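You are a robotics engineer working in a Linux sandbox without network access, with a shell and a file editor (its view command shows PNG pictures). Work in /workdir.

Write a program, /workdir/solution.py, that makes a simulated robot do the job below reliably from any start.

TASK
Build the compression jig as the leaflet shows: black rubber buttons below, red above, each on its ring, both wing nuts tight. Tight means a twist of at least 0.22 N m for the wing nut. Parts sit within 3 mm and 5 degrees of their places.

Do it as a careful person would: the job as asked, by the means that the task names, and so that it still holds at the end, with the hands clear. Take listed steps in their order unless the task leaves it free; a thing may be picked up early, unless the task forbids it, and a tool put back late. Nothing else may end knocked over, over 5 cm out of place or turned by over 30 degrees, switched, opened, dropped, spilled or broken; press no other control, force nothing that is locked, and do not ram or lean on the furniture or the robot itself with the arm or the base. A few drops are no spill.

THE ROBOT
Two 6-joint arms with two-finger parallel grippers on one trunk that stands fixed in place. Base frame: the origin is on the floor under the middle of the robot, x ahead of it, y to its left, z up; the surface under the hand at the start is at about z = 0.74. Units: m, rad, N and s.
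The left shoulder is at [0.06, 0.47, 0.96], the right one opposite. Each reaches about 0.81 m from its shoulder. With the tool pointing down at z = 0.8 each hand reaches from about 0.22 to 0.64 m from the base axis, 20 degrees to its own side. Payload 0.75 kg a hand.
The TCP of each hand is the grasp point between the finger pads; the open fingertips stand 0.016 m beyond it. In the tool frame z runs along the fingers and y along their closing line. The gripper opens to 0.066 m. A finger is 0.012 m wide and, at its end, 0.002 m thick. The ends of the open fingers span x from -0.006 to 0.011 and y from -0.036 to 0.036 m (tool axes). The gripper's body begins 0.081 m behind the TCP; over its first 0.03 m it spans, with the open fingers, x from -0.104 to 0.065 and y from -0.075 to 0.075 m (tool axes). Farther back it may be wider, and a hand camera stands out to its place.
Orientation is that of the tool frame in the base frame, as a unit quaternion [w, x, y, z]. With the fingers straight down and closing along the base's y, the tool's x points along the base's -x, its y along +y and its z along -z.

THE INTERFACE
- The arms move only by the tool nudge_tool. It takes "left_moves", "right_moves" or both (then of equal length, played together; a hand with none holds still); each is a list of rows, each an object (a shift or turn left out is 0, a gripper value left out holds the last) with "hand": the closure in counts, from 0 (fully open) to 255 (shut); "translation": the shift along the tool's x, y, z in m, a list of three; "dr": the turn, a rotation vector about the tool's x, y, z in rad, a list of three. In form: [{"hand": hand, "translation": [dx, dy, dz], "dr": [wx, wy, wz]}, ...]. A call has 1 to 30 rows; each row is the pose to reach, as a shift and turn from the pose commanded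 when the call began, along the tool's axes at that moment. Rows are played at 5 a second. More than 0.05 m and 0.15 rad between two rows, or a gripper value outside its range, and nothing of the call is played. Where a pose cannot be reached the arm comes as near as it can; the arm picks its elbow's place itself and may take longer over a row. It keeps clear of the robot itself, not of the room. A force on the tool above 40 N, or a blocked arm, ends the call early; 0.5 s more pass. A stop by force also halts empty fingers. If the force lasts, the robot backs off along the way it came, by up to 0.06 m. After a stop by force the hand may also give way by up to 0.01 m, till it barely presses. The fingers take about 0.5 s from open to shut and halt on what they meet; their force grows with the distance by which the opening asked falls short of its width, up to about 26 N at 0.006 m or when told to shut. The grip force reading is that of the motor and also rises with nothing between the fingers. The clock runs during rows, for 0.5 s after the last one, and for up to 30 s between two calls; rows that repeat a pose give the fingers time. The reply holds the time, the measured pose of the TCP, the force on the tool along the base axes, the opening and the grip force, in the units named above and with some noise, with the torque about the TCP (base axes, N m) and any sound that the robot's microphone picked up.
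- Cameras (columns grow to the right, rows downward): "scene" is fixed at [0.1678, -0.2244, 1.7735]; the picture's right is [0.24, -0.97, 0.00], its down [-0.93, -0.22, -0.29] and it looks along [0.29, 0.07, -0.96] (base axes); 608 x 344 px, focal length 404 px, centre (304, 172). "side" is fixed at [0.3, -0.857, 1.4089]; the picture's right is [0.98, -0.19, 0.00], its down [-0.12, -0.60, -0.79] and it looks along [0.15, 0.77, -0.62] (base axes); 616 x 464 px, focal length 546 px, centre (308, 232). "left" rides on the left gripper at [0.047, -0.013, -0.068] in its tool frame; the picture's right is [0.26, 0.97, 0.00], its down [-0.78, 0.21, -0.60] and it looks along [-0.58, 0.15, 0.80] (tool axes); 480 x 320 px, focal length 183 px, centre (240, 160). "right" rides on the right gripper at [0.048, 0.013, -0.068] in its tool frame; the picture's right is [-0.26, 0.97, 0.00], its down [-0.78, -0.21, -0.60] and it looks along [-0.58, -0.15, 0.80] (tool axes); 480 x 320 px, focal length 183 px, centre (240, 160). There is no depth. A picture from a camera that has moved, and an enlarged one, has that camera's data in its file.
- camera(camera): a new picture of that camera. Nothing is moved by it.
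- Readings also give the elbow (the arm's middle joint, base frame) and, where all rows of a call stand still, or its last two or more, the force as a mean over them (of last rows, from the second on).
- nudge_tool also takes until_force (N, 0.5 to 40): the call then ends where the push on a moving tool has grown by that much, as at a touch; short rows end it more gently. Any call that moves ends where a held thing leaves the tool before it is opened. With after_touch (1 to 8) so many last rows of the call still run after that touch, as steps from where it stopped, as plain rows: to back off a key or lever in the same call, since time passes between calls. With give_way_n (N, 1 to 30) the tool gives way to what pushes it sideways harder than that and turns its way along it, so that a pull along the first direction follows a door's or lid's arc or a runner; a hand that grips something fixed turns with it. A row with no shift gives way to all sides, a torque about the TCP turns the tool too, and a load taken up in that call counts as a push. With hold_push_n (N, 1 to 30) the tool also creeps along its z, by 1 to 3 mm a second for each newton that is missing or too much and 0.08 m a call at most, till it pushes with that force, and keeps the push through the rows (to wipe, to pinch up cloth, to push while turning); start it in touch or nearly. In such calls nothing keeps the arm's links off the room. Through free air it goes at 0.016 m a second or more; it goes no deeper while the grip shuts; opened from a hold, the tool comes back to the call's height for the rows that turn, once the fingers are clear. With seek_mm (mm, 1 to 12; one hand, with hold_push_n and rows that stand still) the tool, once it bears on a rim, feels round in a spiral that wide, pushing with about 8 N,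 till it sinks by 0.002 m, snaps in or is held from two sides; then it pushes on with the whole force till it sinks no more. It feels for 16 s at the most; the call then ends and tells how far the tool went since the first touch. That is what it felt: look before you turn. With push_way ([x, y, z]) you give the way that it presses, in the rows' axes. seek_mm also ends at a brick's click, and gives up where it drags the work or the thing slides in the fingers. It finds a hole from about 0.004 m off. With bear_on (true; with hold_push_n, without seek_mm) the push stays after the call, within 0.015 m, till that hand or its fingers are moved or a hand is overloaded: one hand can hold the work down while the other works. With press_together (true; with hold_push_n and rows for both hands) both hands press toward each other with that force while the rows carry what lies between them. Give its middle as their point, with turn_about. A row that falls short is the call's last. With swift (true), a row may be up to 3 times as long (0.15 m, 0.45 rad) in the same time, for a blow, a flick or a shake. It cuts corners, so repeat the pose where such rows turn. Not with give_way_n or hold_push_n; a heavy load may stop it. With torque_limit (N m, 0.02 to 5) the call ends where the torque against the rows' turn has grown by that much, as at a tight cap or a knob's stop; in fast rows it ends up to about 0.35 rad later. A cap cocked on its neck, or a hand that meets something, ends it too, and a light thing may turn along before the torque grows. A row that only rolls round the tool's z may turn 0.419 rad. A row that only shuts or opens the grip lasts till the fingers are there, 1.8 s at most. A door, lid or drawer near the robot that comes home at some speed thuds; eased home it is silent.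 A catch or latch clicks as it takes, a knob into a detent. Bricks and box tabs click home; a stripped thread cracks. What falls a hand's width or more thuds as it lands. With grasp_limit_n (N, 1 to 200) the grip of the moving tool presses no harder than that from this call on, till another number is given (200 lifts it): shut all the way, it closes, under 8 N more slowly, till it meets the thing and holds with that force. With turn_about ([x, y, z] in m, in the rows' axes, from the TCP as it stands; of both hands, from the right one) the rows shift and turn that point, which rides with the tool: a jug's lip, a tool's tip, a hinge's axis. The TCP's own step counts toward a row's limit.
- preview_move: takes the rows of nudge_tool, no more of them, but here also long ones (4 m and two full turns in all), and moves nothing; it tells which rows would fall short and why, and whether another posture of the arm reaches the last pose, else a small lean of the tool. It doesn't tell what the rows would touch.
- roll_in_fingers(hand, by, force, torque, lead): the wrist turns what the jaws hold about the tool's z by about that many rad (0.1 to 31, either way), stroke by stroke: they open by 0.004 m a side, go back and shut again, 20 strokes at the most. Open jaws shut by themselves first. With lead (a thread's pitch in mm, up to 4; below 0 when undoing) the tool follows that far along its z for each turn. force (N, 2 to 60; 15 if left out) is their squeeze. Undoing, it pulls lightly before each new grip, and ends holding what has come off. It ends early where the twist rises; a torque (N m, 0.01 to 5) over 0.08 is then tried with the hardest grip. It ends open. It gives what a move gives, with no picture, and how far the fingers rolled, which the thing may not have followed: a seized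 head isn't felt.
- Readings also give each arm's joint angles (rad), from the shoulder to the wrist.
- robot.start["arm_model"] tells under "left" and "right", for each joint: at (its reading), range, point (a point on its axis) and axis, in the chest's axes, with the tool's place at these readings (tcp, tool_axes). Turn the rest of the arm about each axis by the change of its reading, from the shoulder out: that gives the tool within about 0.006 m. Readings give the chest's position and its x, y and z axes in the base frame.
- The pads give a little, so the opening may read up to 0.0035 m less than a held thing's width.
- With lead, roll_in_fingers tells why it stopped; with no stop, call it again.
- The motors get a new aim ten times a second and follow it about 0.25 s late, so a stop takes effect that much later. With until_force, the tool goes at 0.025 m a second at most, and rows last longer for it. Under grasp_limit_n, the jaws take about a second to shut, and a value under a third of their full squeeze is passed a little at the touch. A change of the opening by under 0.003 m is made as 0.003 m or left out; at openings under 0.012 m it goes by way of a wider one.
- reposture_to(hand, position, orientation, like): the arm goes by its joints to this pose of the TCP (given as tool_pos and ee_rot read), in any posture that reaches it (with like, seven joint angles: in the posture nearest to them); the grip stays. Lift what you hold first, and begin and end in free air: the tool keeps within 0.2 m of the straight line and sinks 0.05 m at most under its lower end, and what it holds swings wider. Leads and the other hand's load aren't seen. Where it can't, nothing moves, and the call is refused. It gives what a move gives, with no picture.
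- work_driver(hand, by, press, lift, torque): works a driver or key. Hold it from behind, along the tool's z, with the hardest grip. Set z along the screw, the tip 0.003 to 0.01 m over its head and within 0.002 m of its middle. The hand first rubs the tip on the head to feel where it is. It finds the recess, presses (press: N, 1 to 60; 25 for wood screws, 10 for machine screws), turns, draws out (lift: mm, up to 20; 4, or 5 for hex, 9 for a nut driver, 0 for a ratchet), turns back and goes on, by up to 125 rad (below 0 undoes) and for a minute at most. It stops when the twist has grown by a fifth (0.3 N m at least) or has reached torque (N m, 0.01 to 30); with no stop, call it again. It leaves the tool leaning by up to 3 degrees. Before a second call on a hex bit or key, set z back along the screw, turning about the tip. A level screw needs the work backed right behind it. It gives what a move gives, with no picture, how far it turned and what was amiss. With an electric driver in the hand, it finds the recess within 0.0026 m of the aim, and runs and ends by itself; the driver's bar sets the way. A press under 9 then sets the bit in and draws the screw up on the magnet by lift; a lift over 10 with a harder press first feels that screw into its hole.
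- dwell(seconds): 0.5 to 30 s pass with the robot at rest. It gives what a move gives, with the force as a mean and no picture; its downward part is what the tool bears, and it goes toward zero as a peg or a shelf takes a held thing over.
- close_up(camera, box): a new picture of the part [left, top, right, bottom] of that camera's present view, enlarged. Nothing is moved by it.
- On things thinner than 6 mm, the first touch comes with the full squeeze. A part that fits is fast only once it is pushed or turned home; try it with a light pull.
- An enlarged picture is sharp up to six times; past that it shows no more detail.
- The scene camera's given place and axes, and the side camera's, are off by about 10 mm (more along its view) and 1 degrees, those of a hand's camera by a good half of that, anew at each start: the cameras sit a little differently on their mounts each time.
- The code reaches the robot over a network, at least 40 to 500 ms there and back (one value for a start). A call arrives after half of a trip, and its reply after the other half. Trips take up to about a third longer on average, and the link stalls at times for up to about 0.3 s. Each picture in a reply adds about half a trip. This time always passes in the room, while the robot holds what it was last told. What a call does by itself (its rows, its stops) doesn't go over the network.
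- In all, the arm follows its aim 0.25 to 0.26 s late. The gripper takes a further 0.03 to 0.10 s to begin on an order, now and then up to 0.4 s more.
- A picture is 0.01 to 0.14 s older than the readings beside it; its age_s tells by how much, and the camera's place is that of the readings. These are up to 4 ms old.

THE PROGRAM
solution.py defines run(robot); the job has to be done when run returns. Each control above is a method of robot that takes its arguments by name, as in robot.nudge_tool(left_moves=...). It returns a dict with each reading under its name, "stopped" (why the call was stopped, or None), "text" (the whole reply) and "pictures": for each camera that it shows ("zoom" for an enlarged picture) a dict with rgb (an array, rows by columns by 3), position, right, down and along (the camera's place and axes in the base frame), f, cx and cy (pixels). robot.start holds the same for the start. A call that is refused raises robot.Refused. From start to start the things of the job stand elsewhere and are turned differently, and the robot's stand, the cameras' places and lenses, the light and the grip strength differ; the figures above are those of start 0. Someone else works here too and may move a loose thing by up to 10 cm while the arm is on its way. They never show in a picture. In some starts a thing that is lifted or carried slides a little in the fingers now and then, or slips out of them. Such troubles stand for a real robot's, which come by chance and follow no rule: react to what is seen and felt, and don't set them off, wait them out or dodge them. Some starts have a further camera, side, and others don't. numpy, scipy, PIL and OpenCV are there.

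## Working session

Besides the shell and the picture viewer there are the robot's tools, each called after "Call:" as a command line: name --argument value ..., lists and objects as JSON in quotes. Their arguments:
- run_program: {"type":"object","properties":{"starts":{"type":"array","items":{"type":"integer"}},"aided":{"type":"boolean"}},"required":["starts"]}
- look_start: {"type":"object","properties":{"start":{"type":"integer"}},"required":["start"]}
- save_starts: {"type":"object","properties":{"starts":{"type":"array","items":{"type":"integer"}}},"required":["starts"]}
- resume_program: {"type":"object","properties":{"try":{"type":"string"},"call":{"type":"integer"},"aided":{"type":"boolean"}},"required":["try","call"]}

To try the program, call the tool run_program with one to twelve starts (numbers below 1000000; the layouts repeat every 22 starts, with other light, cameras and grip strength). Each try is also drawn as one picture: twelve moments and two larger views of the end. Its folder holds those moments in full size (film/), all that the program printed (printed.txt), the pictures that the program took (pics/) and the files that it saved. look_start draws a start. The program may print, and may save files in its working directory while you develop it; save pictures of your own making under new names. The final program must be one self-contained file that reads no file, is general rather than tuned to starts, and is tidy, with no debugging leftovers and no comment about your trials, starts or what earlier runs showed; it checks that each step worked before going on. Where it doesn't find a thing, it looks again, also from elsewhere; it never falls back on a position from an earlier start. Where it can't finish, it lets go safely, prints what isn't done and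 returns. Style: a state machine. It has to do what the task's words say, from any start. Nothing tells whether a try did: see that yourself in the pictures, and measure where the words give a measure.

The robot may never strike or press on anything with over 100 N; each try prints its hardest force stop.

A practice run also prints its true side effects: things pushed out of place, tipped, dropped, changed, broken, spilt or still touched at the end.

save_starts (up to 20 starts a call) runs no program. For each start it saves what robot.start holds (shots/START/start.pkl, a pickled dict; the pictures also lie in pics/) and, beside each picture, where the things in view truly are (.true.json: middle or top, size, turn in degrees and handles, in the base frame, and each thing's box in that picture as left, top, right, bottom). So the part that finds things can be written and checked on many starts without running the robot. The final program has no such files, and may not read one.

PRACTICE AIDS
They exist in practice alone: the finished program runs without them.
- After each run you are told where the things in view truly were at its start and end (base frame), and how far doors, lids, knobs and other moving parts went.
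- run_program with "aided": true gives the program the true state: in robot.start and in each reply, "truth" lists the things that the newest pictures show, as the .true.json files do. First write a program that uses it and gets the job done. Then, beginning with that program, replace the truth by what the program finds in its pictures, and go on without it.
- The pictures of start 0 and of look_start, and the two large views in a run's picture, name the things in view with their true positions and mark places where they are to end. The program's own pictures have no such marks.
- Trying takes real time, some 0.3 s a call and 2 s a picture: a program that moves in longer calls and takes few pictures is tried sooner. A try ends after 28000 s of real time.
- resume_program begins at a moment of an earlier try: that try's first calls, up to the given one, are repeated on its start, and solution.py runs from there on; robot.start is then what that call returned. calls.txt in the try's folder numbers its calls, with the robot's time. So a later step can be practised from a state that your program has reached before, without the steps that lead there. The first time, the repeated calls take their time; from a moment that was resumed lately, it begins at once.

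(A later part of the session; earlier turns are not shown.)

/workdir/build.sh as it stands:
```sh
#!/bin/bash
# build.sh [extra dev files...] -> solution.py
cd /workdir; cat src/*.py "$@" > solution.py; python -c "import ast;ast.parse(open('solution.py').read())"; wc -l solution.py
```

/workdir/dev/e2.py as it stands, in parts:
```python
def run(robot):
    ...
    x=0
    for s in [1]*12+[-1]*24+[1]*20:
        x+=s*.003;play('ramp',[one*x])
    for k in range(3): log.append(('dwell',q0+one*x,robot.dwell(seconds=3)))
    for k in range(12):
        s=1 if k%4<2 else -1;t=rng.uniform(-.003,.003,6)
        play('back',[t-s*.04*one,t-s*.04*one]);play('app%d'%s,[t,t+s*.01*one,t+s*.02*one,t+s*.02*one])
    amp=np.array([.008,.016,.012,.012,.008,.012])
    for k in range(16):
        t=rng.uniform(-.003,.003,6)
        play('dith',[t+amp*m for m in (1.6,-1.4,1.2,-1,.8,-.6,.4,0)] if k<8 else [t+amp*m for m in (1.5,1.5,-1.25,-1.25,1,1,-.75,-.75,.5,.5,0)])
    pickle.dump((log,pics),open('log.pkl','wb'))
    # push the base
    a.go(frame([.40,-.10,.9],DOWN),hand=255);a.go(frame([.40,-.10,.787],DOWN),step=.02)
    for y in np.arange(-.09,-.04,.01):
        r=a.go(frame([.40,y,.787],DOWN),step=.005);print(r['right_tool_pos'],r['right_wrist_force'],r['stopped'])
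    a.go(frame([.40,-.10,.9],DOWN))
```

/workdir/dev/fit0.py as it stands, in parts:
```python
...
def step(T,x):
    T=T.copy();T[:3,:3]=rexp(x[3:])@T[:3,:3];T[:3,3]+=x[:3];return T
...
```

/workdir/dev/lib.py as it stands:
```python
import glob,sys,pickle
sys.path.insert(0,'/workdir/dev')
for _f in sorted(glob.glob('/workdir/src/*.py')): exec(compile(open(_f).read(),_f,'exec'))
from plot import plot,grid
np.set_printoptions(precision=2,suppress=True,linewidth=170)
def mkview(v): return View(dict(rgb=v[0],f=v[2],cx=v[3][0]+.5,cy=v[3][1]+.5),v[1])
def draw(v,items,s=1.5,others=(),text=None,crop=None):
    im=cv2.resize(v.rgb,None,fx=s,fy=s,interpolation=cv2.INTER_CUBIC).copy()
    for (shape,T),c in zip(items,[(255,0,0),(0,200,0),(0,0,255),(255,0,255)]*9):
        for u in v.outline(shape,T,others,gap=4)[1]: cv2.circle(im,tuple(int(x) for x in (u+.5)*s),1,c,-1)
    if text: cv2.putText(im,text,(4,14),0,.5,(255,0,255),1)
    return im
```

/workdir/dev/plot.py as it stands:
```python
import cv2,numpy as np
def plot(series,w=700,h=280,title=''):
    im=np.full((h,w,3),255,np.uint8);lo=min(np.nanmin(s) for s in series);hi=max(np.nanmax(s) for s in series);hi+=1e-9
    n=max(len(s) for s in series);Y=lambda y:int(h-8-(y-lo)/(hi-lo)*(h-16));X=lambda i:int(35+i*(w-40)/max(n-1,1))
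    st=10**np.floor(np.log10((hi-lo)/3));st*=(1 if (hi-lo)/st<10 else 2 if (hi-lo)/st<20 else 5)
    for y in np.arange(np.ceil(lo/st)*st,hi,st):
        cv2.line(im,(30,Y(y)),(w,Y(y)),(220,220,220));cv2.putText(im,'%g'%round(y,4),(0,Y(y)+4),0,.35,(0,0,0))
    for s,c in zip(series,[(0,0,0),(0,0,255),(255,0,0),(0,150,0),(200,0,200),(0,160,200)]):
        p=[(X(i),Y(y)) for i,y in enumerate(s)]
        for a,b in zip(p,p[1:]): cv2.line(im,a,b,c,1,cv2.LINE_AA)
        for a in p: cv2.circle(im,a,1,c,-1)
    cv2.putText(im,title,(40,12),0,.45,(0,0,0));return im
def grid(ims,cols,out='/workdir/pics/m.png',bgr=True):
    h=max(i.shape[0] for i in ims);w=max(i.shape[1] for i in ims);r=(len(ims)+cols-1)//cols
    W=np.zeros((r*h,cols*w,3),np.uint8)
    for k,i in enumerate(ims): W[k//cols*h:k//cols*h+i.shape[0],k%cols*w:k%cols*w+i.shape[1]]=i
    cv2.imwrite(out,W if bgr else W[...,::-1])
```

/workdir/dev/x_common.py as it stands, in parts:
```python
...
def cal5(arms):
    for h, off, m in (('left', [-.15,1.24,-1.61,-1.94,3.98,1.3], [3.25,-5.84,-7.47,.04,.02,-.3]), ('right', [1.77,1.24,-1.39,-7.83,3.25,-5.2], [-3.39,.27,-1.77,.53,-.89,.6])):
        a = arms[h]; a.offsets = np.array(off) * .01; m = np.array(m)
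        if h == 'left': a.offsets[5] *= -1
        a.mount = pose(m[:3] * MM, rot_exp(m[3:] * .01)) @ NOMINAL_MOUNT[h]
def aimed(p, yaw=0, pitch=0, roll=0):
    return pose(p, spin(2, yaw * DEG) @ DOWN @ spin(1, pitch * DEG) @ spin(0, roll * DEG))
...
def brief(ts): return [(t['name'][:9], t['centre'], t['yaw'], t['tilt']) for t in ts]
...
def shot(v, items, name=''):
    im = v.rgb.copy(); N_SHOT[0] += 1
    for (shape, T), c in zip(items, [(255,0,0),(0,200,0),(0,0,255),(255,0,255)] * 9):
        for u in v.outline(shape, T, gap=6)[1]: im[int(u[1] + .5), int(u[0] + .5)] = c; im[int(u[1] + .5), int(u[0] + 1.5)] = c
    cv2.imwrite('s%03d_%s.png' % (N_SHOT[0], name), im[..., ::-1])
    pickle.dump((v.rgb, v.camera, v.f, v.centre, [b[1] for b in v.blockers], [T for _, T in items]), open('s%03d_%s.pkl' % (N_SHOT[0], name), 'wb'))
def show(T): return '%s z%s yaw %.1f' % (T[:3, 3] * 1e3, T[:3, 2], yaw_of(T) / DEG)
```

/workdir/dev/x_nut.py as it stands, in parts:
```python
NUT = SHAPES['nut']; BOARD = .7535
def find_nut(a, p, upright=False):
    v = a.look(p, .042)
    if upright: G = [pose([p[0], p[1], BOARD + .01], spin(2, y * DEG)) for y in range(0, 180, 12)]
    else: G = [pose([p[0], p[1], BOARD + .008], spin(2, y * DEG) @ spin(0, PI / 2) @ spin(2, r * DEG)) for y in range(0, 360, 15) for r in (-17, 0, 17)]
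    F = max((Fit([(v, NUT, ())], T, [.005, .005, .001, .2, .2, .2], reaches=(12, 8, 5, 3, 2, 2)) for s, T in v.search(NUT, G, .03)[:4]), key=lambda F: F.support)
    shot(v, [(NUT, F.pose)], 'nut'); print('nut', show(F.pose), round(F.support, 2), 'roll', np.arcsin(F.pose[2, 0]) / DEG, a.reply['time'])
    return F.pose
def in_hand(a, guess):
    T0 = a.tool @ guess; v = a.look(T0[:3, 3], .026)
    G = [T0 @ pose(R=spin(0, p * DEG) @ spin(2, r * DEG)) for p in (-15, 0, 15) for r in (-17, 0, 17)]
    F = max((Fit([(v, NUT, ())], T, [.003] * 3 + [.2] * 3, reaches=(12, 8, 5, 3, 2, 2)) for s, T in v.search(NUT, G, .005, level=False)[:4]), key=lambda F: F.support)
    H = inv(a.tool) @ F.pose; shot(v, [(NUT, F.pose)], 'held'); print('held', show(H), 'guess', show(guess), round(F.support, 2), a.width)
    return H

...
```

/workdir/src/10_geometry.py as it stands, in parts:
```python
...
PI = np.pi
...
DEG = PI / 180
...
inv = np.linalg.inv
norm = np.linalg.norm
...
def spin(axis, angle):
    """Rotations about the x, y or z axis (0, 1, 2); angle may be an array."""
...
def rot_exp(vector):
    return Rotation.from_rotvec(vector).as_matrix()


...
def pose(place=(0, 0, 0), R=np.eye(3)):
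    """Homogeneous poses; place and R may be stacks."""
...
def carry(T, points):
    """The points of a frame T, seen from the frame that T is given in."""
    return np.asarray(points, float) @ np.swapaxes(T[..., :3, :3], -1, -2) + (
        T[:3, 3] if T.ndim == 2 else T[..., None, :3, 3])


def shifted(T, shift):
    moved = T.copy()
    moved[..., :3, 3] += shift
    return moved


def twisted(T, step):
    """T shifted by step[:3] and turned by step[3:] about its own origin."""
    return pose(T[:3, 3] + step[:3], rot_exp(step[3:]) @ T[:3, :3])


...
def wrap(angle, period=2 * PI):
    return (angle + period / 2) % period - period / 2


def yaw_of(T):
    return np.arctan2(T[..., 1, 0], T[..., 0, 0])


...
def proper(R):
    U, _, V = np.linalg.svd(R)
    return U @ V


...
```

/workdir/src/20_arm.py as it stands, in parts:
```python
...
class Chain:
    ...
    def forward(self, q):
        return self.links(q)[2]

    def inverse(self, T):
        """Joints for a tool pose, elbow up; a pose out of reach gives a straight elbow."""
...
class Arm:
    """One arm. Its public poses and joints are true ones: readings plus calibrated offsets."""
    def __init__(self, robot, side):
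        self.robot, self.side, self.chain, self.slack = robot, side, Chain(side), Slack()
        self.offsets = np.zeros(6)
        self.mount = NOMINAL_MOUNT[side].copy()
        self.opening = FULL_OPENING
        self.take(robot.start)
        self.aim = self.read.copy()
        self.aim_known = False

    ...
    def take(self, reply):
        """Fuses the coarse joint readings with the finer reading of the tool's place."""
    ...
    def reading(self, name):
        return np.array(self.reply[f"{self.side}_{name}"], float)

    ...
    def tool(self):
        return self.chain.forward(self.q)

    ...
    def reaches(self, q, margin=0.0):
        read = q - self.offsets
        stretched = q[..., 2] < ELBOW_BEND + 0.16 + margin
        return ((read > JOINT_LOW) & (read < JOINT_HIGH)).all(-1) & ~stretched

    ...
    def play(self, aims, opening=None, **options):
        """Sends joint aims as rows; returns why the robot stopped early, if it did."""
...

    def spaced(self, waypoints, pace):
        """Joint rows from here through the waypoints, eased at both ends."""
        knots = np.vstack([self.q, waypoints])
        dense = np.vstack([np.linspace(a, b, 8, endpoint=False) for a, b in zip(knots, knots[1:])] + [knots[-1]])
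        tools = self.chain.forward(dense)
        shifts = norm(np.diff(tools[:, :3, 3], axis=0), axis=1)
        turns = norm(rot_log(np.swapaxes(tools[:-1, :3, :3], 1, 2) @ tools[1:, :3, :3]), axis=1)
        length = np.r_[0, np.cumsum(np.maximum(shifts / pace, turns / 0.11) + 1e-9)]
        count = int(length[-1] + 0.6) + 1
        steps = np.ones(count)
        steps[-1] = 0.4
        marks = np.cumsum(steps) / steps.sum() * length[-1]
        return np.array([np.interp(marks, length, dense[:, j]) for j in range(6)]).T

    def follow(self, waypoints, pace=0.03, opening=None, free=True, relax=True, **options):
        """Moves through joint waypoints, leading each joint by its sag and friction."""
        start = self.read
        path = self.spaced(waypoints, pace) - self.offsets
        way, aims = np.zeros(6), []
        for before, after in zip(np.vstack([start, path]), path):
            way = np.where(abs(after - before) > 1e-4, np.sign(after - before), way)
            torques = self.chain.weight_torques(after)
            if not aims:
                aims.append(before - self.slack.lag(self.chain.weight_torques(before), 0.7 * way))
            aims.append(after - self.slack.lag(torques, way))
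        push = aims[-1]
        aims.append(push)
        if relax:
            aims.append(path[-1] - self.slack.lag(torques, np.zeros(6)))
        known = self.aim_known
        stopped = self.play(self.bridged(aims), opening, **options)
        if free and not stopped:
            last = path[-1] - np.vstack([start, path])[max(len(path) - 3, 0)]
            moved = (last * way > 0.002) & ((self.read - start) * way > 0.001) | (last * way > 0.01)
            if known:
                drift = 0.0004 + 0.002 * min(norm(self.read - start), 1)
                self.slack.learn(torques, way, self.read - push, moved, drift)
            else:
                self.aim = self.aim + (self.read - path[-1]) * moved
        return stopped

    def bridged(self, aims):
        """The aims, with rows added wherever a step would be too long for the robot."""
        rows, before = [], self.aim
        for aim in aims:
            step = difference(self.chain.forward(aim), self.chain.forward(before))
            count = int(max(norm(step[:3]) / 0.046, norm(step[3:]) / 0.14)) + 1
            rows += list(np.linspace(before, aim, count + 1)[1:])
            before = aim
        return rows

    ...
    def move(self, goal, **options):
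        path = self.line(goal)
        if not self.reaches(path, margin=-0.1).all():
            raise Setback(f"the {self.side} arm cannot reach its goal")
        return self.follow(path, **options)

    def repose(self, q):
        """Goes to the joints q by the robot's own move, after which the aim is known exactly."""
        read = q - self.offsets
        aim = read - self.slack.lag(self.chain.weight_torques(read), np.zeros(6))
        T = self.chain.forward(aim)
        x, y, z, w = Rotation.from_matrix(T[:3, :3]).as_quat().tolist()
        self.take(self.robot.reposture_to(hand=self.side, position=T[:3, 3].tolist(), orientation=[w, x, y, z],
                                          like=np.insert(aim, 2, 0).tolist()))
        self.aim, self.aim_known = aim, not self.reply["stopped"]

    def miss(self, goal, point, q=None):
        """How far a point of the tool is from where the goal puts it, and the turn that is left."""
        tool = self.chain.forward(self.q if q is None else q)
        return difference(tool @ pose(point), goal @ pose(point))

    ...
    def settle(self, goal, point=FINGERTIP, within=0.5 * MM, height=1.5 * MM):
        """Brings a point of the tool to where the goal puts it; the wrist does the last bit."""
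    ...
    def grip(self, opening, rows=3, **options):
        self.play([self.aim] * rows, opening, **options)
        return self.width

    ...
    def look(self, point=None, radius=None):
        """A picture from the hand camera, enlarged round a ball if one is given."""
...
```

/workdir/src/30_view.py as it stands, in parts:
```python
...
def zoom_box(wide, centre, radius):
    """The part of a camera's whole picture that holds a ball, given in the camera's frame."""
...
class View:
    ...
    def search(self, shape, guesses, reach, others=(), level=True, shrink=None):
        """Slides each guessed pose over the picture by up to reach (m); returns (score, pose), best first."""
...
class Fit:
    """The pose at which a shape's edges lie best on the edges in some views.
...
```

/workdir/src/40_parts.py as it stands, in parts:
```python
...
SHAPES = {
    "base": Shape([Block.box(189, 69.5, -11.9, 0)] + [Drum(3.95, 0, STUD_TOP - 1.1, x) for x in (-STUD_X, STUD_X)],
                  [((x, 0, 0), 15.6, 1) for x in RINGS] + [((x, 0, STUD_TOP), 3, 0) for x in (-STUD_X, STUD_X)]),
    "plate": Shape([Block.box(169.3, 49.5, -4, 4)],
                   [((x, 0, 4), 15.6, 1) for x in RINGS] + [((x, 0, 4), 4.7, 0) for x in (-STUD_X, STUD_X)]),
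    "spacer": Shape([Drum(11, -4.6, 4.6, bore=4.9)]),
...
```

View /workdir/pics/m.png

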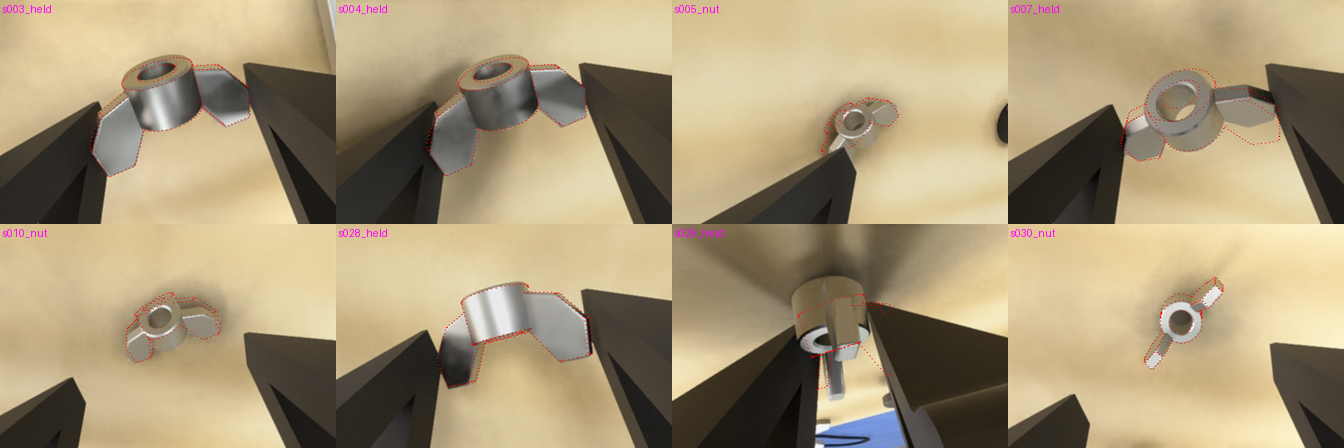

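```bash
cd /workdir
python - <<'E'
s=open('src/20_arm.py').read()
s=s.replace("def spaced(self, waypoints, pace):","def spaced(self, waypoints, pace, turn):").replace("turns / 0.11)","turns / turn)")
s=s.replace("def follow(self, waypoints, pace=0.03, opening=None,","def follow(self, waypoints, pace=0.03, turn=0.11, opening=None,").replace("self.spaced(waypoints, pace) -","self.spaced(waypoints, pace, turn) -")
s=s.replace("stopped = self.play(self.bridged(aims), opening, **options)","""if turn > 0.12:
            options["swift"] = True
        stopped = self.play(self.bridged(aims, turn + 0.03), opening, **options)""")
s=s.replace("def bridged(self, aims):","def bridged(self, aims, turn):").replace("norm(step[3:]) / 0.14)","norm(step[3:]) / turn)")
open('src/20_arm.py','w').write(s)
E
cat > dev/x4.py <<'E'
def run(robot):
    A = {h: Arm(robot, h) for h in ('left', 'right')}; cal5(A)
    a = A['right']; a.slack.state[:] = np.array([[.4, 0, 6.5], [-1.5, 2.79, 15.7], [-.9, 4.15, 7.9], [.7, 26, 3.2], [-2.8, 15, 2], [0, 0, 3]]) * 1e-3
    a.repose(a.q)
    def go(T, **k):
        q = a.chain.inverse(T); assert a.reaches(q), q
        a.follow([q], **k)
    def tr(): return brief([t for t in robot.camera(camera='right')['truth'] if 'wing' in t['name'] or 'base' in t['name']])
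    N = find_nut(a, np.array([.494, -.299, .762]), True)
    y = wrap(yaw_of(N) / DEG - 90, 180) + 90 - 180
    T = aimed([N[0, 3], N[1, 3], BOARD + .003 + .01505], wrap(yaw_of(N) / DEG - 60, 180) + 60) @ pose([-.0015, 0, 0])
    go(shifted(T, [0, 0, .03]), opening=.03); a.settle(shifted(T, [0, 0, .02]), within=.0007); a.move(T, pace=.007); a.settle(T, within=.0007)
    print('w', a.grip(0, 1, grasp_limit_n=15)); H = inv(a.tool) @ N
    a.move(shifted(a.tool, [0, 0, .04])); H = in_hand(a, H)
    B = pose([.45, -.036, .766], spin(2, DEG)); stud = carry(B, [-.07, 0, .065])
    go(shifted(a.tool, [0, 0, .06])); go(aimed(stud + [0, 0, .035], 0)); a.settle(aimed(stud + [0, 0, .035], 0), within=.001)
    H = in_hand(a, H)
    def base(B):
        v = a.look(carry(B, [-.03, 0, .02]), .085); v.blockers.append((NUT, a.tool @ H))
        F = Fit([(v, SHAPES['base'], ())], v.search(SHAPES['base'], [B], .01)[0][1], [.005] * 3 + [.05] * 3); B = F.pose; shot(v, [(SHAPES['base'], B)], 'base'); print('base', show(B), F.support); return B
    B = base(B)
    def over(h):
        Nw = a.tool @ H; Nw = twisted(Nw, np.r_[0, 0, 0, np.cross(Nw[:3, 2], B[:3, 2])]); Nw[:3, 3] = carry(B, [-.07, 0, .075 + h]); return Nw @ inv(H)
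    P = carry(H, [0, 0, -.01])
    a.move(over(.003)); a.settle(over(.003), P); B = base(B); a.settle(over(.003), P, within=.0006); print('hover', a.miss(over(0), P) * 1e3)
    for h in (-.002, -.006):
        a.move(over(h), pace=.003, free=False); print('down', h, a.miss(over(0), P) * 1e3, a.reading('wrist_force'), a.reply['text'][-120:] if 'sound' in a.reply['text'] else '')
    H = in_hand(a, H); print(tr())
    def turn(by, dz, **k):
        c = a.tool @ P_; T0 = a.tool; n = int(abs(by) / .3) + 1
        Ts = np.array([pose(c[:3] + [0, 0, dz], rot_exp(-B[:3, 2] * by * i / n)) @ pose(-c[:3]) @ T0 for i in range(1, n + 1)])
        return a.follow(a.chain.inverse(Ts), free=False, **k)
    P_ = np.r_[P, 1]
    print('q7', a.q[5])
    for k in range(4):
        turn(.6, -.002); print('turn', a.miss(over(0), P)[:3] * 1e3, a.q[5], a.reading('wrist_force'), a.reading('wrist_torque'), a.width, a.reply['stopped'], [k for k in a.reply if 'sound' in k])
    H = in_hand(a, H); print(tr())
    a.grip(.05, 1); print(tr())
    for k in range(5):
        turn(-PI, 0, turn=.4); a.settle(pose(carry(B, [-.07, 0, .064 - .0006 * k]) - a.tool[:3, :3] @ P, a.tool[:3, :3]), P, within=.0008)
        a.grip(0, 1); turn(PI, -.001, turn=.4); print('stroke', a.miss(over(0), P)[:3] * 1e3, a.reading('wrist_force'), a.reading('wrist_torque'), a.width, a.reply['stopped'], a.reply['time'])
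        H1 = in_hand(a, H); print('nut in base', carry(inv(B), (a.tool @ H1)[:3, 3]) * 1e3); a.grip(.05, 1); print(tr())
E
./build.sh dev/x_common.py dev/x_nut.py dev/x4.py; tail -2 runs/012_start5/calls.txt
```

```text
742 solution.py
139 240.8 s nudge_tool
140 241.2 s close_up
```

Call:
resume_program --try "012_start5" --call 140 --aided true

```text
start 5: the program crashed; ended at 243 s after 1 calls; force stops 0; side effects: none; picture: runs/013_start5/film.png
truly, at the start (base frame, m): compression jig base middle [0.453, -0.033, 0.79], turned 1.0 degrees; brass spacer middle [0.343, 0.097, 0.757], turned -71.0 degrees; brass spacer middle [0.432, 0.251, 0.757], turned -111.0 degrees; black rubber button middle [0.479, -0.179, 0.758], turned -113.0 degrees; black rubber button middle [0.624, -0.068, 0.758], turned -144.0 degrees; black rubber button middle [0.356, -0.243, 0.758], turned -164.0 degrees; pressure plate middle [0.515, 0.14, 0.766], turned -90.0 degrees; brass spacer middle [0.436, 0.108, 0.757], turned -23.0 degrees; brass spacer middle [0.391, 0.243, 0.757], turned 17.0 degrees; red rubber button middle [0.382, -0.17, 0.758], turned -105.0 degrees; red rubber button middle [0.548, -0.449, 0.753], turned -72.0 degrees; red rubber button middle [0.368, -0.376, 0.758], turned 100.0 degrees; pressure plate middle [0.6, 0.14, 0.766], turned -90.0 degrees; thick washer middle [0.58, -0.25, 0.762], turned -90.0 degrees; thick washer middle [0.58, -0.31, 0.762], turned -90.0 degrees; wing nut middle [0.515, -0.114, 0.76], turned 82.0 degrees
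truly, at the end (base frame, m): compression jig base middle [0.453, -0.033, 0.79], turned 1.0 degrees; brass spacer middle [0.343, 0.097, 0.757], turned -71.0 degrees; brass spacer middle [0.432, 0.251, 0.757], turned -111.0 degrees; black rubber button middle [0.479, -0.179, 0.758], turned -113.0 degrees; black rubber button middle [0.624, -0.068, 0.758], turned -144.0 degrees; black rubber button middle [0.356, -0.243, 0.758], turned -164.0 degrees; pressure plate middle [0.515, 0.14, 0.766], turned -90.0 degrees; brass spacer middle [0.436, 0.108, 0.757], turned -23.0 degrees; brass spacer middle [0.391, 0.243, 0.757], turned 17.0 degrees; red rubber button middle [0.382, -0.17, 0.758], turned -104.0 degrees; red rubber button middle [0.548, -0.449, 0.753], turned -73.0 degrees; red rubber button middle [0.368, -0.376, 0.758], turned 100.0 degrees; pressure plate middle [0.6, 0.14, 0.766], turned -90.0 degrees; thick washer middle [0.58, -0.25, 0.762], turned -90.0 degrees; thick washer middle [0.58, -0.31, 0.762], turned -90.0 degrees; wing nut middle [0.497, -0.294, 0.762], turned 143.0 degrees
Traceback (most recent call last):
  File "solution.py", line 709, in run
    N = find_nut(a, np.array([.494, -.299, .762]), True)
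  File "solution.py", line 679, in find_nut
    v = a.look(p, .042)
  File "solution.py", line 368, in look
    wide = self.robot.start["pictures"][self.side]
           ~~~~~~~~~~~~~~~~~~~~~~~~~~~~^^^^^^^^^^^
KeyError: 'right'
```

```bash
cd /workdir; python - <<'E'
s=open('src/20_arm.py').read()
s=s.replace("""            wide = self.robot.start["pictures"][self.side]
            box = zoom_box(wide,""","""            box = zoom_box(self.wide,""")
s=s.replace("        self.take(robot.start)\n","        self.wide = robot.camera(camera=side)[\"pictures\"][side]\n        self.take(robot.start)\n")
open('src/20_arm.py','w').write(s)
E
./build.sh dev/x_common.py dev/x_nut.py dev/x4.py
```

```text
742 solution.py
```

Call:
resume_program --try "012_start5" --call 140 --aided true

```text
start 5: the program crashed; ended at 322 s after 41 calls; force stops 0; side effects: none; picture: runs/014_start5/film.png
truly, at the start (base frame, m): compression jig base middle [0.453, -0.033, 0.79], turned 1.0 degrees; brass spacer middle [0.343, 0.097, 0.757], turned -71.0 degrees; brass spacer middle [0.432, 0.251, 0.757], turned -111.0 degrees; black rubber button middle [0.479, -0.179, 0.758], turned -113.0 degrees; black rubber button middle [0.624, -0.068, 0.758], turned -144.0 degrees; black rubber button middle [0.356, -0.243, 0.758], turned -164.0 degrees; pressure plate middle [0.515, 0.14, 0.766], turned -90.0 degrees; brass spacer middle [0.436, 0.108, 0.757], turned -23.0 degrees; brass spacer middle [0.391, 0.243, 0.757], turned 17.0 degrees; red rubber button middle [0.382, -0.17, 0.758], turned -105.0 degrees; red rubber button middle [0.548, -0.449, 0.753], turned -72.0 degrees; red rubber button middle [0.368, -0.376, 0.758], turned 100.0 degrees; pressure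 plate middle [0.6, 0.14, 0.766], turned -90.0 degrees; thick washer middle [0.58, -0.25, 0.762], turned -90.0 degrees; thick washer middle [0.58, -0.31, 0.762], turned -90.0 degrees; wing nut middle [0.515, -0.114, 0.76], turned 82.0 degrees
truly, at the end (base frame, m): compression jig base middle [0.453, -0.033, 0.79], turned 1.0 degrees; brass spacer middle [0.343, 0.097, 0.757], turned -71.0 degrees; brass spacer middle [0.432, 0.251, 0.757], turned -111.0 degrees; black rubber button middle [0.479, -0.179, 0.758], turned -113.0 degrees; black rubber button middle [0.624, -0.068, 0.758], turned -144.0 degrees; black rubber button middle [0.356, -0.243, 0.758], turned -164.0 degrees; pressure plate middle [0.515, 0.14, 0.766], turned -90.0 degrees; brass spacer middle [0.436, 0.108, 0.757], turned -23.0 degrees; brass spacer middle [0.391, 0.243, 0.757], turned 17.0 degrees; red rubber button middle [0.382, -0.17, 0.758], turned -104.0 degrees; red rubber button middle [0.548, -0.449, 0.753], turned -73.0 degrees; red rubber button middle [0.368, -0.376, 0.758], turned 100.0 degrees; pressure plate middle [0.6, 0.14, 0.766], turned -90.0 degrees; thick washer middle [0.58, -0.25, 0.762], turned -90.0 degrees; thick washer middle [0.58, -0.31, 0.762], turned -90.0 degrees; wing nut middle [0.383, -0.034, 0.827], turned 71.0 degrees
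nut [ 494.16 -299.09  763.19] z[0.01 0.   1.  ] yaw 142.7 0.8 roll 0.376057719031256 243.6
w 0.0152
held [ 1.21 -0.11  9.97] z[-0.   -0.01 -1.  ] yaw -180.0 guess [1.11 1.04 9.78] z[ 0.01 -0.02 -1.  ] yaw -180.0 0.8 0.0151
held [ 1.36 -0.02  9.17] z[-0.02 -0.01 -1.  ] yaw -179.7 guess [ 1.21 -0.11  9.97] z[-0.   -0.01 -1.  ] yaw -180.0 0.79 0.0151
base [449.82 -35.8  766.71] z[0. 0. 1.] yaw 1.1 0.9128440366972477
base [449.33 -36.26 766.49] z[0. 0. 1.] yaw 1.0 0.9362745098039216
hover [ 0.51  0.17  1.68  1.09 -1.16 -0.  ]
down -0.002 [ 0.2  -0.12 -0.4   1.47 -1.33 -0.  ] [-4.6 -6.1  0.1] 
down -0.006 [ 0.48 -0.11 -6.16 -1.35 -1.    0.01] [-1.1 -1.3 -1.1] 
held [ 0.92 -0.03  9.83] z[-0.05  0.03 -1.  ] yaw 179.5 guess [ 1.36 -0.02  9.17] z[-0.02 -0.01 -1.  ] yaw -179.7 0.73 0.0152
[('compressi', [0.453, -0.033, 0.79], 1.0, 0), ('wing nut', [0.383, -0.034, 0.832], 0.0, 3)]
q7 0.9519868752242395
turn [ 0.94 -0.11 -9.15] 1.5486352166693007 [ 3.4  4.1 -0.4] [-0.04  0.12 -0.05] 0.0152 None []
turn [  0.93   0.34 -12.29] 2.138075675373242 [6.7 9.7 0.4] [-0.09  0.06 -0.08] 0.0152 None []
turn [  1.11   0.72 -12.51] 2.7241803455910394 [-4.1 -5.1 -0.9] [ 0.11 -0.1   0.01] 0.0152 None []
turn [  1.53  -0.62 -12.26] -0.3154978891364224 [3.1 5.8 3.9] [-0.25  0.06 -0.02] 0.0152 None []
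held [ 1.31 -0.16  9.71] z[-0.03 -0.03 -1.  ] yaw 179.3 guess [ 0.92 -0.03  9.83] z[-0.05  0.03 -1.  ] yaw 179.5 0.71 0.0152
[('compressi', [0.453, -0.033, 0.79], 1.0, 0), ('wing nut', [0.384, -0.034, 0.827], 71.0, 2)]
[('compressi', [0.453, -0.033, 0.79], 1.0, 0), ('wing nut', [0.383, -0.034, 0.827], 71.0, 0)]
Traceback (most recent call last):
  File "solution.py", line 740, in run
    turn(-PI, 0, turn=.4); a.settle(pose(carry(B, [-.07, 0, .064 - .0006 * k]) - a.tool[:3, :3] @ P, a.tool[:3, :3]), P, within=.0008)
                           ~~~~~~~~^^^^^^^^^^^^^^^^^^^^^^^^^^^^^^^^^^^^^^^^^^^^^^^^^^^^^^^^^^^^^^^^^^^^^^^^^^^^^^^^^^^^^^^^^^^^^^^^^^^
  File "solution.py", line 350, in settle
    self.move(goal)
    ~~~~~~~~~^^^^^^
  File "solution.py", line 318, in move
    raise Setback(f"the {self.side} arm cannot reach its goal")
<run_path>.Setback: the right arm cannot reach its goal
```

```bash
cd /workdir; sed 's/ guess .*\] yaw [-0-9.]*//' runs/014_start5/printed.txt | head -24
```

```text
nut [ 494.16 -299.09  763.19] z[0.01 0.   1.  ] yaw 142.7 0.8 roll 0.376057719031256 243.6
w 0.0152
held [ 1.21 -0.11  9.97] z[-0.   -0.01 -1.  ] yaw -180.0 0.8 0.0151
held [ 1.36 -0.02  9.17] z[-0.02 -0.01 -1.  ] yaw -179.7 0.79 0.0151
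base [449.82 -35.8  766.71] z[0. 0. 1.] yaw 1.1 0.9128440366972477
base [449.33 -36.26 766.49] z[0. 0. 1.] yaw 1.0 0.9362745098039216
hover [ 0.51  0.17  1.68  1.09 -1.16 -0.  ]
down -0.002 [ 0.2  -0.12 -0.4   1.47 -1.33 -0.  ] [-4.6 -6.1  0.1] 
down -0.006 [ 0.48 -0.11 -6.16 -1.35 -1.    0.01] [-1.1 -1.3 -1.1] 
held [ 0.92 -0.03  9.83] z[-0.05  0.03 -1.  ] yaw 179.5 0.73 0.0152
[('compressi', [0.453, -0.033, 0.79], 1.0, 0), ('wing nut', [0.383, -0.034, 0.832], 0.0, 3)]
q7 0.9519868752242395
turn [ 0.94 -0.11 -9.15] 1.5486352166693007 [ 3.4  4.1 -0.4] [-0.04  0.12 -0.05] 0.0152 None []
turn [  0.93   0.34 -12.29] 2.138075675373242 [6.7 9.7 0.4] [-0.09  0.06 -0.08] 0.0152 None []
turn [  1.11   0.72 -12.51] 2.7241803455910394 [-4.1 -5.1 -0.9] [ 0.11 -0.1   0.01] 0.0152 None []
turn [  1.53  -0.62 -12.26] -0.3154978891364224 [3.1 5.8 3.9] [-0.25  0.06 -0.02] 0.0152 None []
held [ 1.31 -0.16  9.71] z[-0.03 -0.03 -1.  ] yaw 179.3 0.71 0.0152
[('compressi', [0.453, -0.033, 0.79], 1.0, 0), ('wing nut', [0.384, -0.034, 0.827], 71.0, 2)]
[('compressi', [0.453, -0.033, 0.79], 1.0, 0), ('wing nut', [0.383, -0.034, 0.827], 71.0, 0)]
Traceback (most recent call last):
```

```bash
cd /workdir; python - <<'E'
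s=open('dev/x4.py').read()
a=s.index("    for h in (-.002, -.006):");b=s.index("    H = in_hand(a, H); print(tr())")
s=s[:a]+"""    for h in (-.003, -.009, -.018):
        a.move(over(h), pace=.003, free=False); print('down', h, a.miss(over(0), P) * 1e3, a.reading('wrist_force'))
"""+s[b:s.index("    print('q7'")]+"""    for k in range(16):
        turn(1.5 if k == 0 else PI, -.002, turn=.4); print('stroke', a.miss(over(0), P)[:3] * 1e3, a.reading('wrist_force'), a.reading('wrist_torque'), a.width, a.reply['stopped'], a.reply['time'], 'lag7 %.3f' % (a.aim[5] - a.read[5]))
        H1 = in_hand(a, H); Nw = a.tool @ H1; print('nut in base', carry(inv(B), Nw[:3, 3]) * 1e3); a.grip(.05, 1); print(tr())
        z = carry(inv(B), Nw[:3, 3])[2] - .01
        turn(-PI, 0, turn=.4); a.settle(pose(carry(B, [-.07, 0, z]) - a.tool[:3, :3] @ P, a.tool[:3, :3]), P, within=.001)
        a.grip(0, 1)
"""
open('dev/x4.py','w').write(s)
E
./build.sh dev/x_common.py dev/x_nut.py dev/x4.py
```

```text
739 solution.py
```

Call:
resume_program --try "012_start5" --call 140 --aided true

```text
start 5: the program ran to its end; ended at 561 s after 165 calls; force stops 0; side effects: none; picture: runs/015_start5/film.png
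truly, at the start (base frame, m): compression jig base middle [0.453, -0.033, 0.79], turned 1.0 degrees; brass spacer middle [0.343, 0.097, 0.757], turned -71.0 degrees; brass spacer middle [0.432, 0.251, 0.757], turned -111.0 degrees; black rubber button middle [0.479, -0.179, 0.758], turned -113.0 degrees; black rubber button middle [0.624, -0.068, 0.758], turned -144.0 degrees; black rubber button middle [0.356, -0.243, 0.758], turned -164.0 degrees; pressure plate middle [0.515, 0.14, 0.766], turned -90.0 degrees; brass spacer middle [0.436, 0.108, 0.757], turned -23.0 degrees; brass spacer middle [0.391, 0.243, 0.757], turned 17.0 degrees; red rubber button middle [0.382, -0.17, 0.758], turned -105.0 degrees; red rubber button middle [0.548, -0.449, 0.753], turned -72.0 degrees; red rubber button middle [0.368, -0.376, 0.758], turned 100.0 degrees; pressure plate middle [0.6, 0.14, 0.766], turned -90.0 degrees; thick washer middle [0.58, -0.25, 0.762], turned -90.0 degrees; thick washer middle [0.58, -0.31, 0.762], turned -90.0 degrees; wing nut middle [0.515, -0.114, 0.76], turned 82.0 degrees
truly, at the end (base frame, m): compression jig base middle [0.369, 0.0, 0.79], turned 65.0 degrees; brass spacer middle [0.465, 0.097, 0.757], turned -101.0 degrees; brass spacer middle [0.433, 0.251, 0.757], turned -111.0 degrees; black rubber button middle [0.473, -0.192, 0.758], turned -80.0 degrees; black rubber button middle [0.625, -0.068, 0.758], turned -144.0 degrees; black rubber button middle [0.356, -0.243, 0.758], turned -164.0 degrees; pressure plate middle [0.516, 0.14, 0.766], turned -90.0 degrees; brass spacer middle [0.485, 0.1, 0.757], turned -14.0 degrees; brass spacer middle [0.392, 0.243, 0.757], turned 17.0 degrees; red rubber button middle [0.148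, -0.099, 0.052], turned -103.0 degrees; red rubber button middle [0.548, -0.449, 0.753], turned -74.0 degrees; red rubber button middle [0.368, -0.376, 0.758], turned 100.0 degrees; pressure plate middle [0.601, 0.14, 0.766], turned -90.0 degrees; thick washer middle [0.58, -0.25, 0.762], turned -90.0 degrees; thick washer middle [0.58, -0.31, 0.762], turned -90.0 degrees; wing nut middle [0.339, -0.063, 0.819], turned 64.0 degrees
-17.2 ] [2.2 2.5 0.6] [-0.07  0.2   0.11] 0.0143 None 443.5 lag7 0.004
held [3.17 0.61 8.7 ] z[-0.07  0.09 -0.99] yaw 162.5 guess [ 1.72 -0.06  8.58] z[-0.04 -0.02 -1.  ] yaw 179.8 0.53 0.0143
nut in base [-69.97  -0.31  57.58]
[('compressi', [0.452, -0.034, 0.79], 1.0, 0), ('wing nut', [0.382, -0.036, 0.821], 119.0, 0)]
stroke [  0.05  -2.09 -17.65] [ 3.1  2.9 -0.1] [-0.04  0.19  0.12] 0.0143 None 459.3 lag7 0.006
held [3.18 0.68 8.62] z[-0.07  0.1  -0.99] yaw 162.3 guess [ 1.72 -0.06  8.58] z[-0.04 -0.02 -1.  ] yaw 179.8 0.47 0.0143
nut in base [-69.71  -0.26  57.2 ]
[('compressi', [0.452, -0.034, 0.79], 1.0, 0), ('wing nut', [0.382, -0.036, 0.82], -61.0, 0)]
stroke [  0.66  -0.76 -17.26] [-1.8 -4.2  0.9] [0.07 0.11 0.09] 0.0143 None 478.6 lag7 0.004
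held [4.01 0.6  9.67] z[-0.09  0.09 -0.99] yaw 162.4 guess [ 1.72 -0.06  8.58] z[-0.04 -0.02 -1.  ] yaw 179.8 0.47 0.0143
nut in base [-69.15   1.84  56.47]
[('compressi', [0.453, -0.032, 0.79], 1.0, 0), ('wing nut', [0.383, -0.033, 0.819], 118.0, 0)]
stroke [ -0.64   2.58 -18.68] [ 1.1  1.  -0.3] [0.15 0.08 0.54] 0.0156 None 496.6 lag7 0.019
held [-3.41 -1.57 10.77] z[-0.06 -0.07 -1.  ] yaw -163.4 guess [ 1.72 -0.06  8.58] z[-0.04 -0.02 -1.  ] yaw 179.8 0.36 0.0156
nut in base [-72.23  -2.43  54.41]
[('compressi', [0.43, -0.081, 0.79], -46.0, 0), ('wing nut', [0.381, -0.031, 0.819], -47.0, 0)]
stroke [  1.78  -0.68 -19.7 ] [-3.2 -3.9  0.5] [0.03 0.07 0.33] 0.0202 None 510.5 lag7 0.007
held [ 0.02  5.35 19.81] z[ 0.22  0.18 -0.96] yaw 176.3 guess [ 1.72 -0.06  8.58] z[-0.04 -0.02 -1.  ] yaw 179.8 0.37 0.0202
nut in base [-62.9   -2.6   44.36]
[('compressi', [0.337, 0.011, 0.79], 135.0, 0), ('wing nut', [0.387, -0.039, 0.819], 134.0, 0)]
stroke [  1.8   -0.52 -31.27] [-1.  -2.1 -1. ] [ 0.11 -0.03  0.01] 0.0 stopped in row 9 (right hand): the held thing left the tool; the commanded pose is now the measured one 528.0 lag7 0.000
held [-1.19 -4.11  2.85] z[ 0.19 -0.19 -0.96] yaw -146.7 guess [ 1.72 -0.06  8.58] z[-0.04 -0.02 -1.  ] yaw 179.8 0.43 0.0
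nut in base [-71.69  -4.46  49.46]
[('compressi', [0.381, 0.031, 0.79], 63.0, 0), ('wing nut', [0.349, -0.031, 0.819], 63.0, 0)]
stroke [  0.07   0.37 -24.04] [-4.9 -7.2 -0.7] [ 0.09 -0.04  0.04] 0.0 None 549.3 lag7 0.004
held [-4.52 10.41  6.59] z[ 0.21 -0.3  -0.93] yaw 143.3 guess [ 1.72 -0.06  8.58] z[-0.04 -0.02 -1.  ] yaw 179.8 0.36 0.0
nut in base [-58.83  -0.5   53.97]
[('compressi', [0.369, 0.0, 0.79], 65.0, 0), ('wing nut', [0.339, -0.063, 0.819], 64.0, 0)]
```

```bash
cd /workdir; sed 's/ guess .*\] yaw [-0-9.]*//' runs/015_start5/printed.txt | grep -v '^held' | sed "s/('compressi', //; s/('wing nut', //" | head -48
```

```text
nut [ 494.09 -299.32  763.25] z[0.01 0.   1.  ] yaw 142.7 0.81 roll 0.20104092484887798 243.7
w 0.0152
base [450.39 -35.09 766.8 ] z[-0.  0.  1.] yaw 1.1 0.9502262443438914
base [449.62 -36.11 766.28] z[0. 0. 1.] yaw 0.9 0.9371980676328503
hover [ 0.42 -0.21  2.33 -0.31  1.34 -0.  ]
down -0.003 [-0.58 -0.57 -3.26 -2.03  0.25  0.01] [-7.4 -8.1 -2.9]
down -0.009 [ 0.42 -0.35 -8.48  2.4  -0.39 -0.01] [-3.2 -4.4 -0.5]
down -0.018 [  0.57   0.14 -11.95   2.52  -1.48  -0.  ] [2.3 2.9 6. ]
[[0.453, -0.033, 0.79], 1.0, 0), [0.383, -0.034, 0.827], 0.0, 0)]
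stroke [  1.16   0.99 -11.96] [7.2 8.  2.4] [-0.12  0.12  0.05] 0.0151 None 297.3 lag7 0.000
nut in base [-68.99   0.8   62.95]
[[0.453, -0.033, 0.79], 1.0, 0), [0.383, -0.034, 0.826], -85.0, 0)]
stroke [  0.71   0.15 -13.23] [-0.7  0.2 -0.1] [ 0.1  -0.07  0.05] 0.0151 None 313.2 lag7 0.001
nut in base [-69.51  -0.08  62.06]
[[0.453, -0.033, 0.79], 1.0, 0), [0.383, -0.034, 0.826], 97.0, 0)]
stroke [  0.4   -0.15 -13.74] [7.8 9.8 0.8] [-0.06  0.07  0.15] 0.0143 None 332.8 lag7 0.005
nut in base [-69.75   0.05  61.43]
[[0.452, -0.033, 0.79], 1.0, 0), [0.382, -0.034, 0.825], -63.0, 0)]
stroke [ -0.23   0.11 -14.31] [-1.7 -1.5  0.1] [ 0.16 -0.18  0.04] 0.0143 None 350.4 lag7 0.003
nut in base [-70.1  -1.1  60.5]
[[0.452, -0.034, 0.79], 1.0, 0), [0.382, -0.035, 0.824], 118.0, 0)]
stroke [ -0.3   -1.51 -15.49] [1.3 1.3 0.7] [0.12 0.   0.1 ] 0.0143 None 366.2 lag7 0.004
nut in base [-70.42  -1.38  59.45]
[[0.452, -0.034, 0.79], 1.0, 0), [0.382, -0.035, 0.824], -62.0, 0)]
stroke [  0.01  -2.2  -16.39] [6.2 7.6 2.1] [-0.09  0.22  0.07] 0.0143 None 382.0 lag7 0.002
nut in base [-69.73  -0.84  59.78]
[[0.452, -0.034, 0.79], 1.0, 0), [0.382, -0.036, 0.823], 119.0, 0)]
stroke [ -0.39  -1.53 -16.46] [-0.6 -2.8 -0.5] [ 0.13 -0.16  0.18] 0.0143 None 397.9 lag7 0.005
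nut in base [-70.13  -0.81  59.37]
[[0.452, -0.034, 0.79], 1.0, 0), [0.382, -0.036, 0.823], -61.0, 0)]
stroke [ -0.2   -2.54 -14.88] [-3.  -4.7  0.4] [0.06 0.02 0.11] 0.0143 None 413.8 lag7 0.005
nut in base [-70.01  -0.34  58.52]
[[0.452, -0.034, 0.79], 1.0, 0), [0.382, -0.035, 0.822], 119.0, 0)]
stroke [  0.02  -2.1  -18.11] [ 0.7 -1.9  1.3] [0.12 0.14 0.1 ] 0.0143 None 429.5 lag7 0.001
nut in base [-69.7   -0.04  58.21]
[[0.452, -0.034, 0.79], 1.0, 0), [0.382, -0.035, 0.821], -61.0, 0)]
stroke [ -0.22  -2.06 -17.2 ] [2.2 2.5 0.6] [-0.07  0.2   0.11] 0.0143 None 443.5 lag7 0.004
nut in base [-69.97  -0.31  57.58]
[[0.452, -0.034, 0.79], 1.0, 0), [0.382, -0.036, 0.821], 119.0, 0)]
stroke [  0.05  -2.09 -17.65] [ 3.1  2.9 -0.1] [-0.04  0.19  0.12] 0.0143 None 459.3 lag7 0.006
nut in base [-69.71  -0.26  57.2 ]
[[0.452, -0.034, 0.79], 1.0, 0), [0.382, -0.036, 0.82], -61.0, 0)]
stroke [  0.66  -0.76 -17.26] [-1.8 -4.2  0.9] [0.07 0.11 0.09] 0.0143 None 478.6 lag7 0.004
nut in base [-69.15   1.84  56.47]
[[0.453, -0.032, 0.79], 1.0, 0), [0.383, -0.033, 0.819], 118.0, 0)]
stroke [ -0.64   2.58 -18.68] [ 1.1  1.  -0.3] [0.15 0.08 0.54] 0.0156 None 496.6 lag7 0.019
nut in base [-72.23  -2.43  54.41]
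[[0.43, -0.081, 0.79], -46.0, 0), [0.381, -0.031, 0.819], -47.0, 0)]
```

```bash
cd /workdir
cat > dev/x5.py <<'E'
def run(robot):
    A = {h: Arm(robot, h) for h in ('left', 'right')}; out = dict(tiles=[], fingers=[], looks=[], pairs=[])
    for h, s in (('left', 1), ('right', -1)):
        a = A[h]; a.repose(a.chain.inverse(aimed([.24, .57 * s, .98], 29 * s)))
    r = robot.camera(camera='scene'); wide = r['pictures']['scene']; out['wide'] = wide; out['truth'] = r['truth']
    if 'side' in robot.start['pictures']: out['side'] = robot.camera(camera='side')['pictures']['side']
    C = pose(wide['position'], proper(np.array([wide[k] for k in ('right', 'down', 'along')]).T))
    for x in (.40, .61):
        for y in (-.42, -.08, .26):
            out['tiles'].append(robot.close_up(camera='scene', box=zoom_box(wide, carry(inv(C), [x, y, .75]), .155))['pictures']['zoom'])
    for h, s in (('left', 1), ('right', -1)):
        a = A[h]; a.follow([a.chain.inverse(aimed([.42, .2 * s, .90], -35 * s))])
        for w in (.066, .05, .036):
            a.grip(w, 1); out['fingers'].append((h, a.width, a.read, robot.close_up(camera=h, box=[135, 75, 360, 225])['pictures']['zoom']))
        a.grip(.066, 1)
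        for t in out['truth']:
            p = np.array(t['centre'])
            if (p[1] > 0) != (s > 0) or 'base' in t['name']: continue
            if not (t['tilt'] or np.random.rand() < .3): continue
            d = (p - a.chain.shoulder)[:2]; lean = np.clip((norm(d) - .55) / .0033, 0, 42)
            q = a.chain.inverse(aimed(p, np.arctan2(d[1], d[0]) / DEG, -lean) @ pose([0, 0, -.07]))
            if not a.reaches(q) or (norm(p[:2] - [u for u in out['truth'] if 'base' in u['name']][0]['centre'][:2]) < .17 and lean > 10): continue
            T = a.chain.forward(q); up = lambda T: a.chain.inverse(shifted(T, np.r_[(a.chain.shoulder - T[:3, 3])[:2] * .06, .90 - T[2, 3]]))
            a.follow([up(a.tool), up(T), q])
            pic = robot.close_up(camera=h, box=zoom_box(a.wide, carry(inv(a.tool @ a.mount), p), .1 if 'plate' in t['name'] else .045))['pictures']['zoom']
            out['looks'].append((h, t, a.read, pic))
        a.follow([up(a.tool), a.chain.inverse(aimed([.24, .57 * s, .98], 29 * s))])
    pickle.dump(out, open('data.pkl', 'wb'))
E
./build.sh dev/x_common.py dev/x5.py
```

```text
704 solution.py
```

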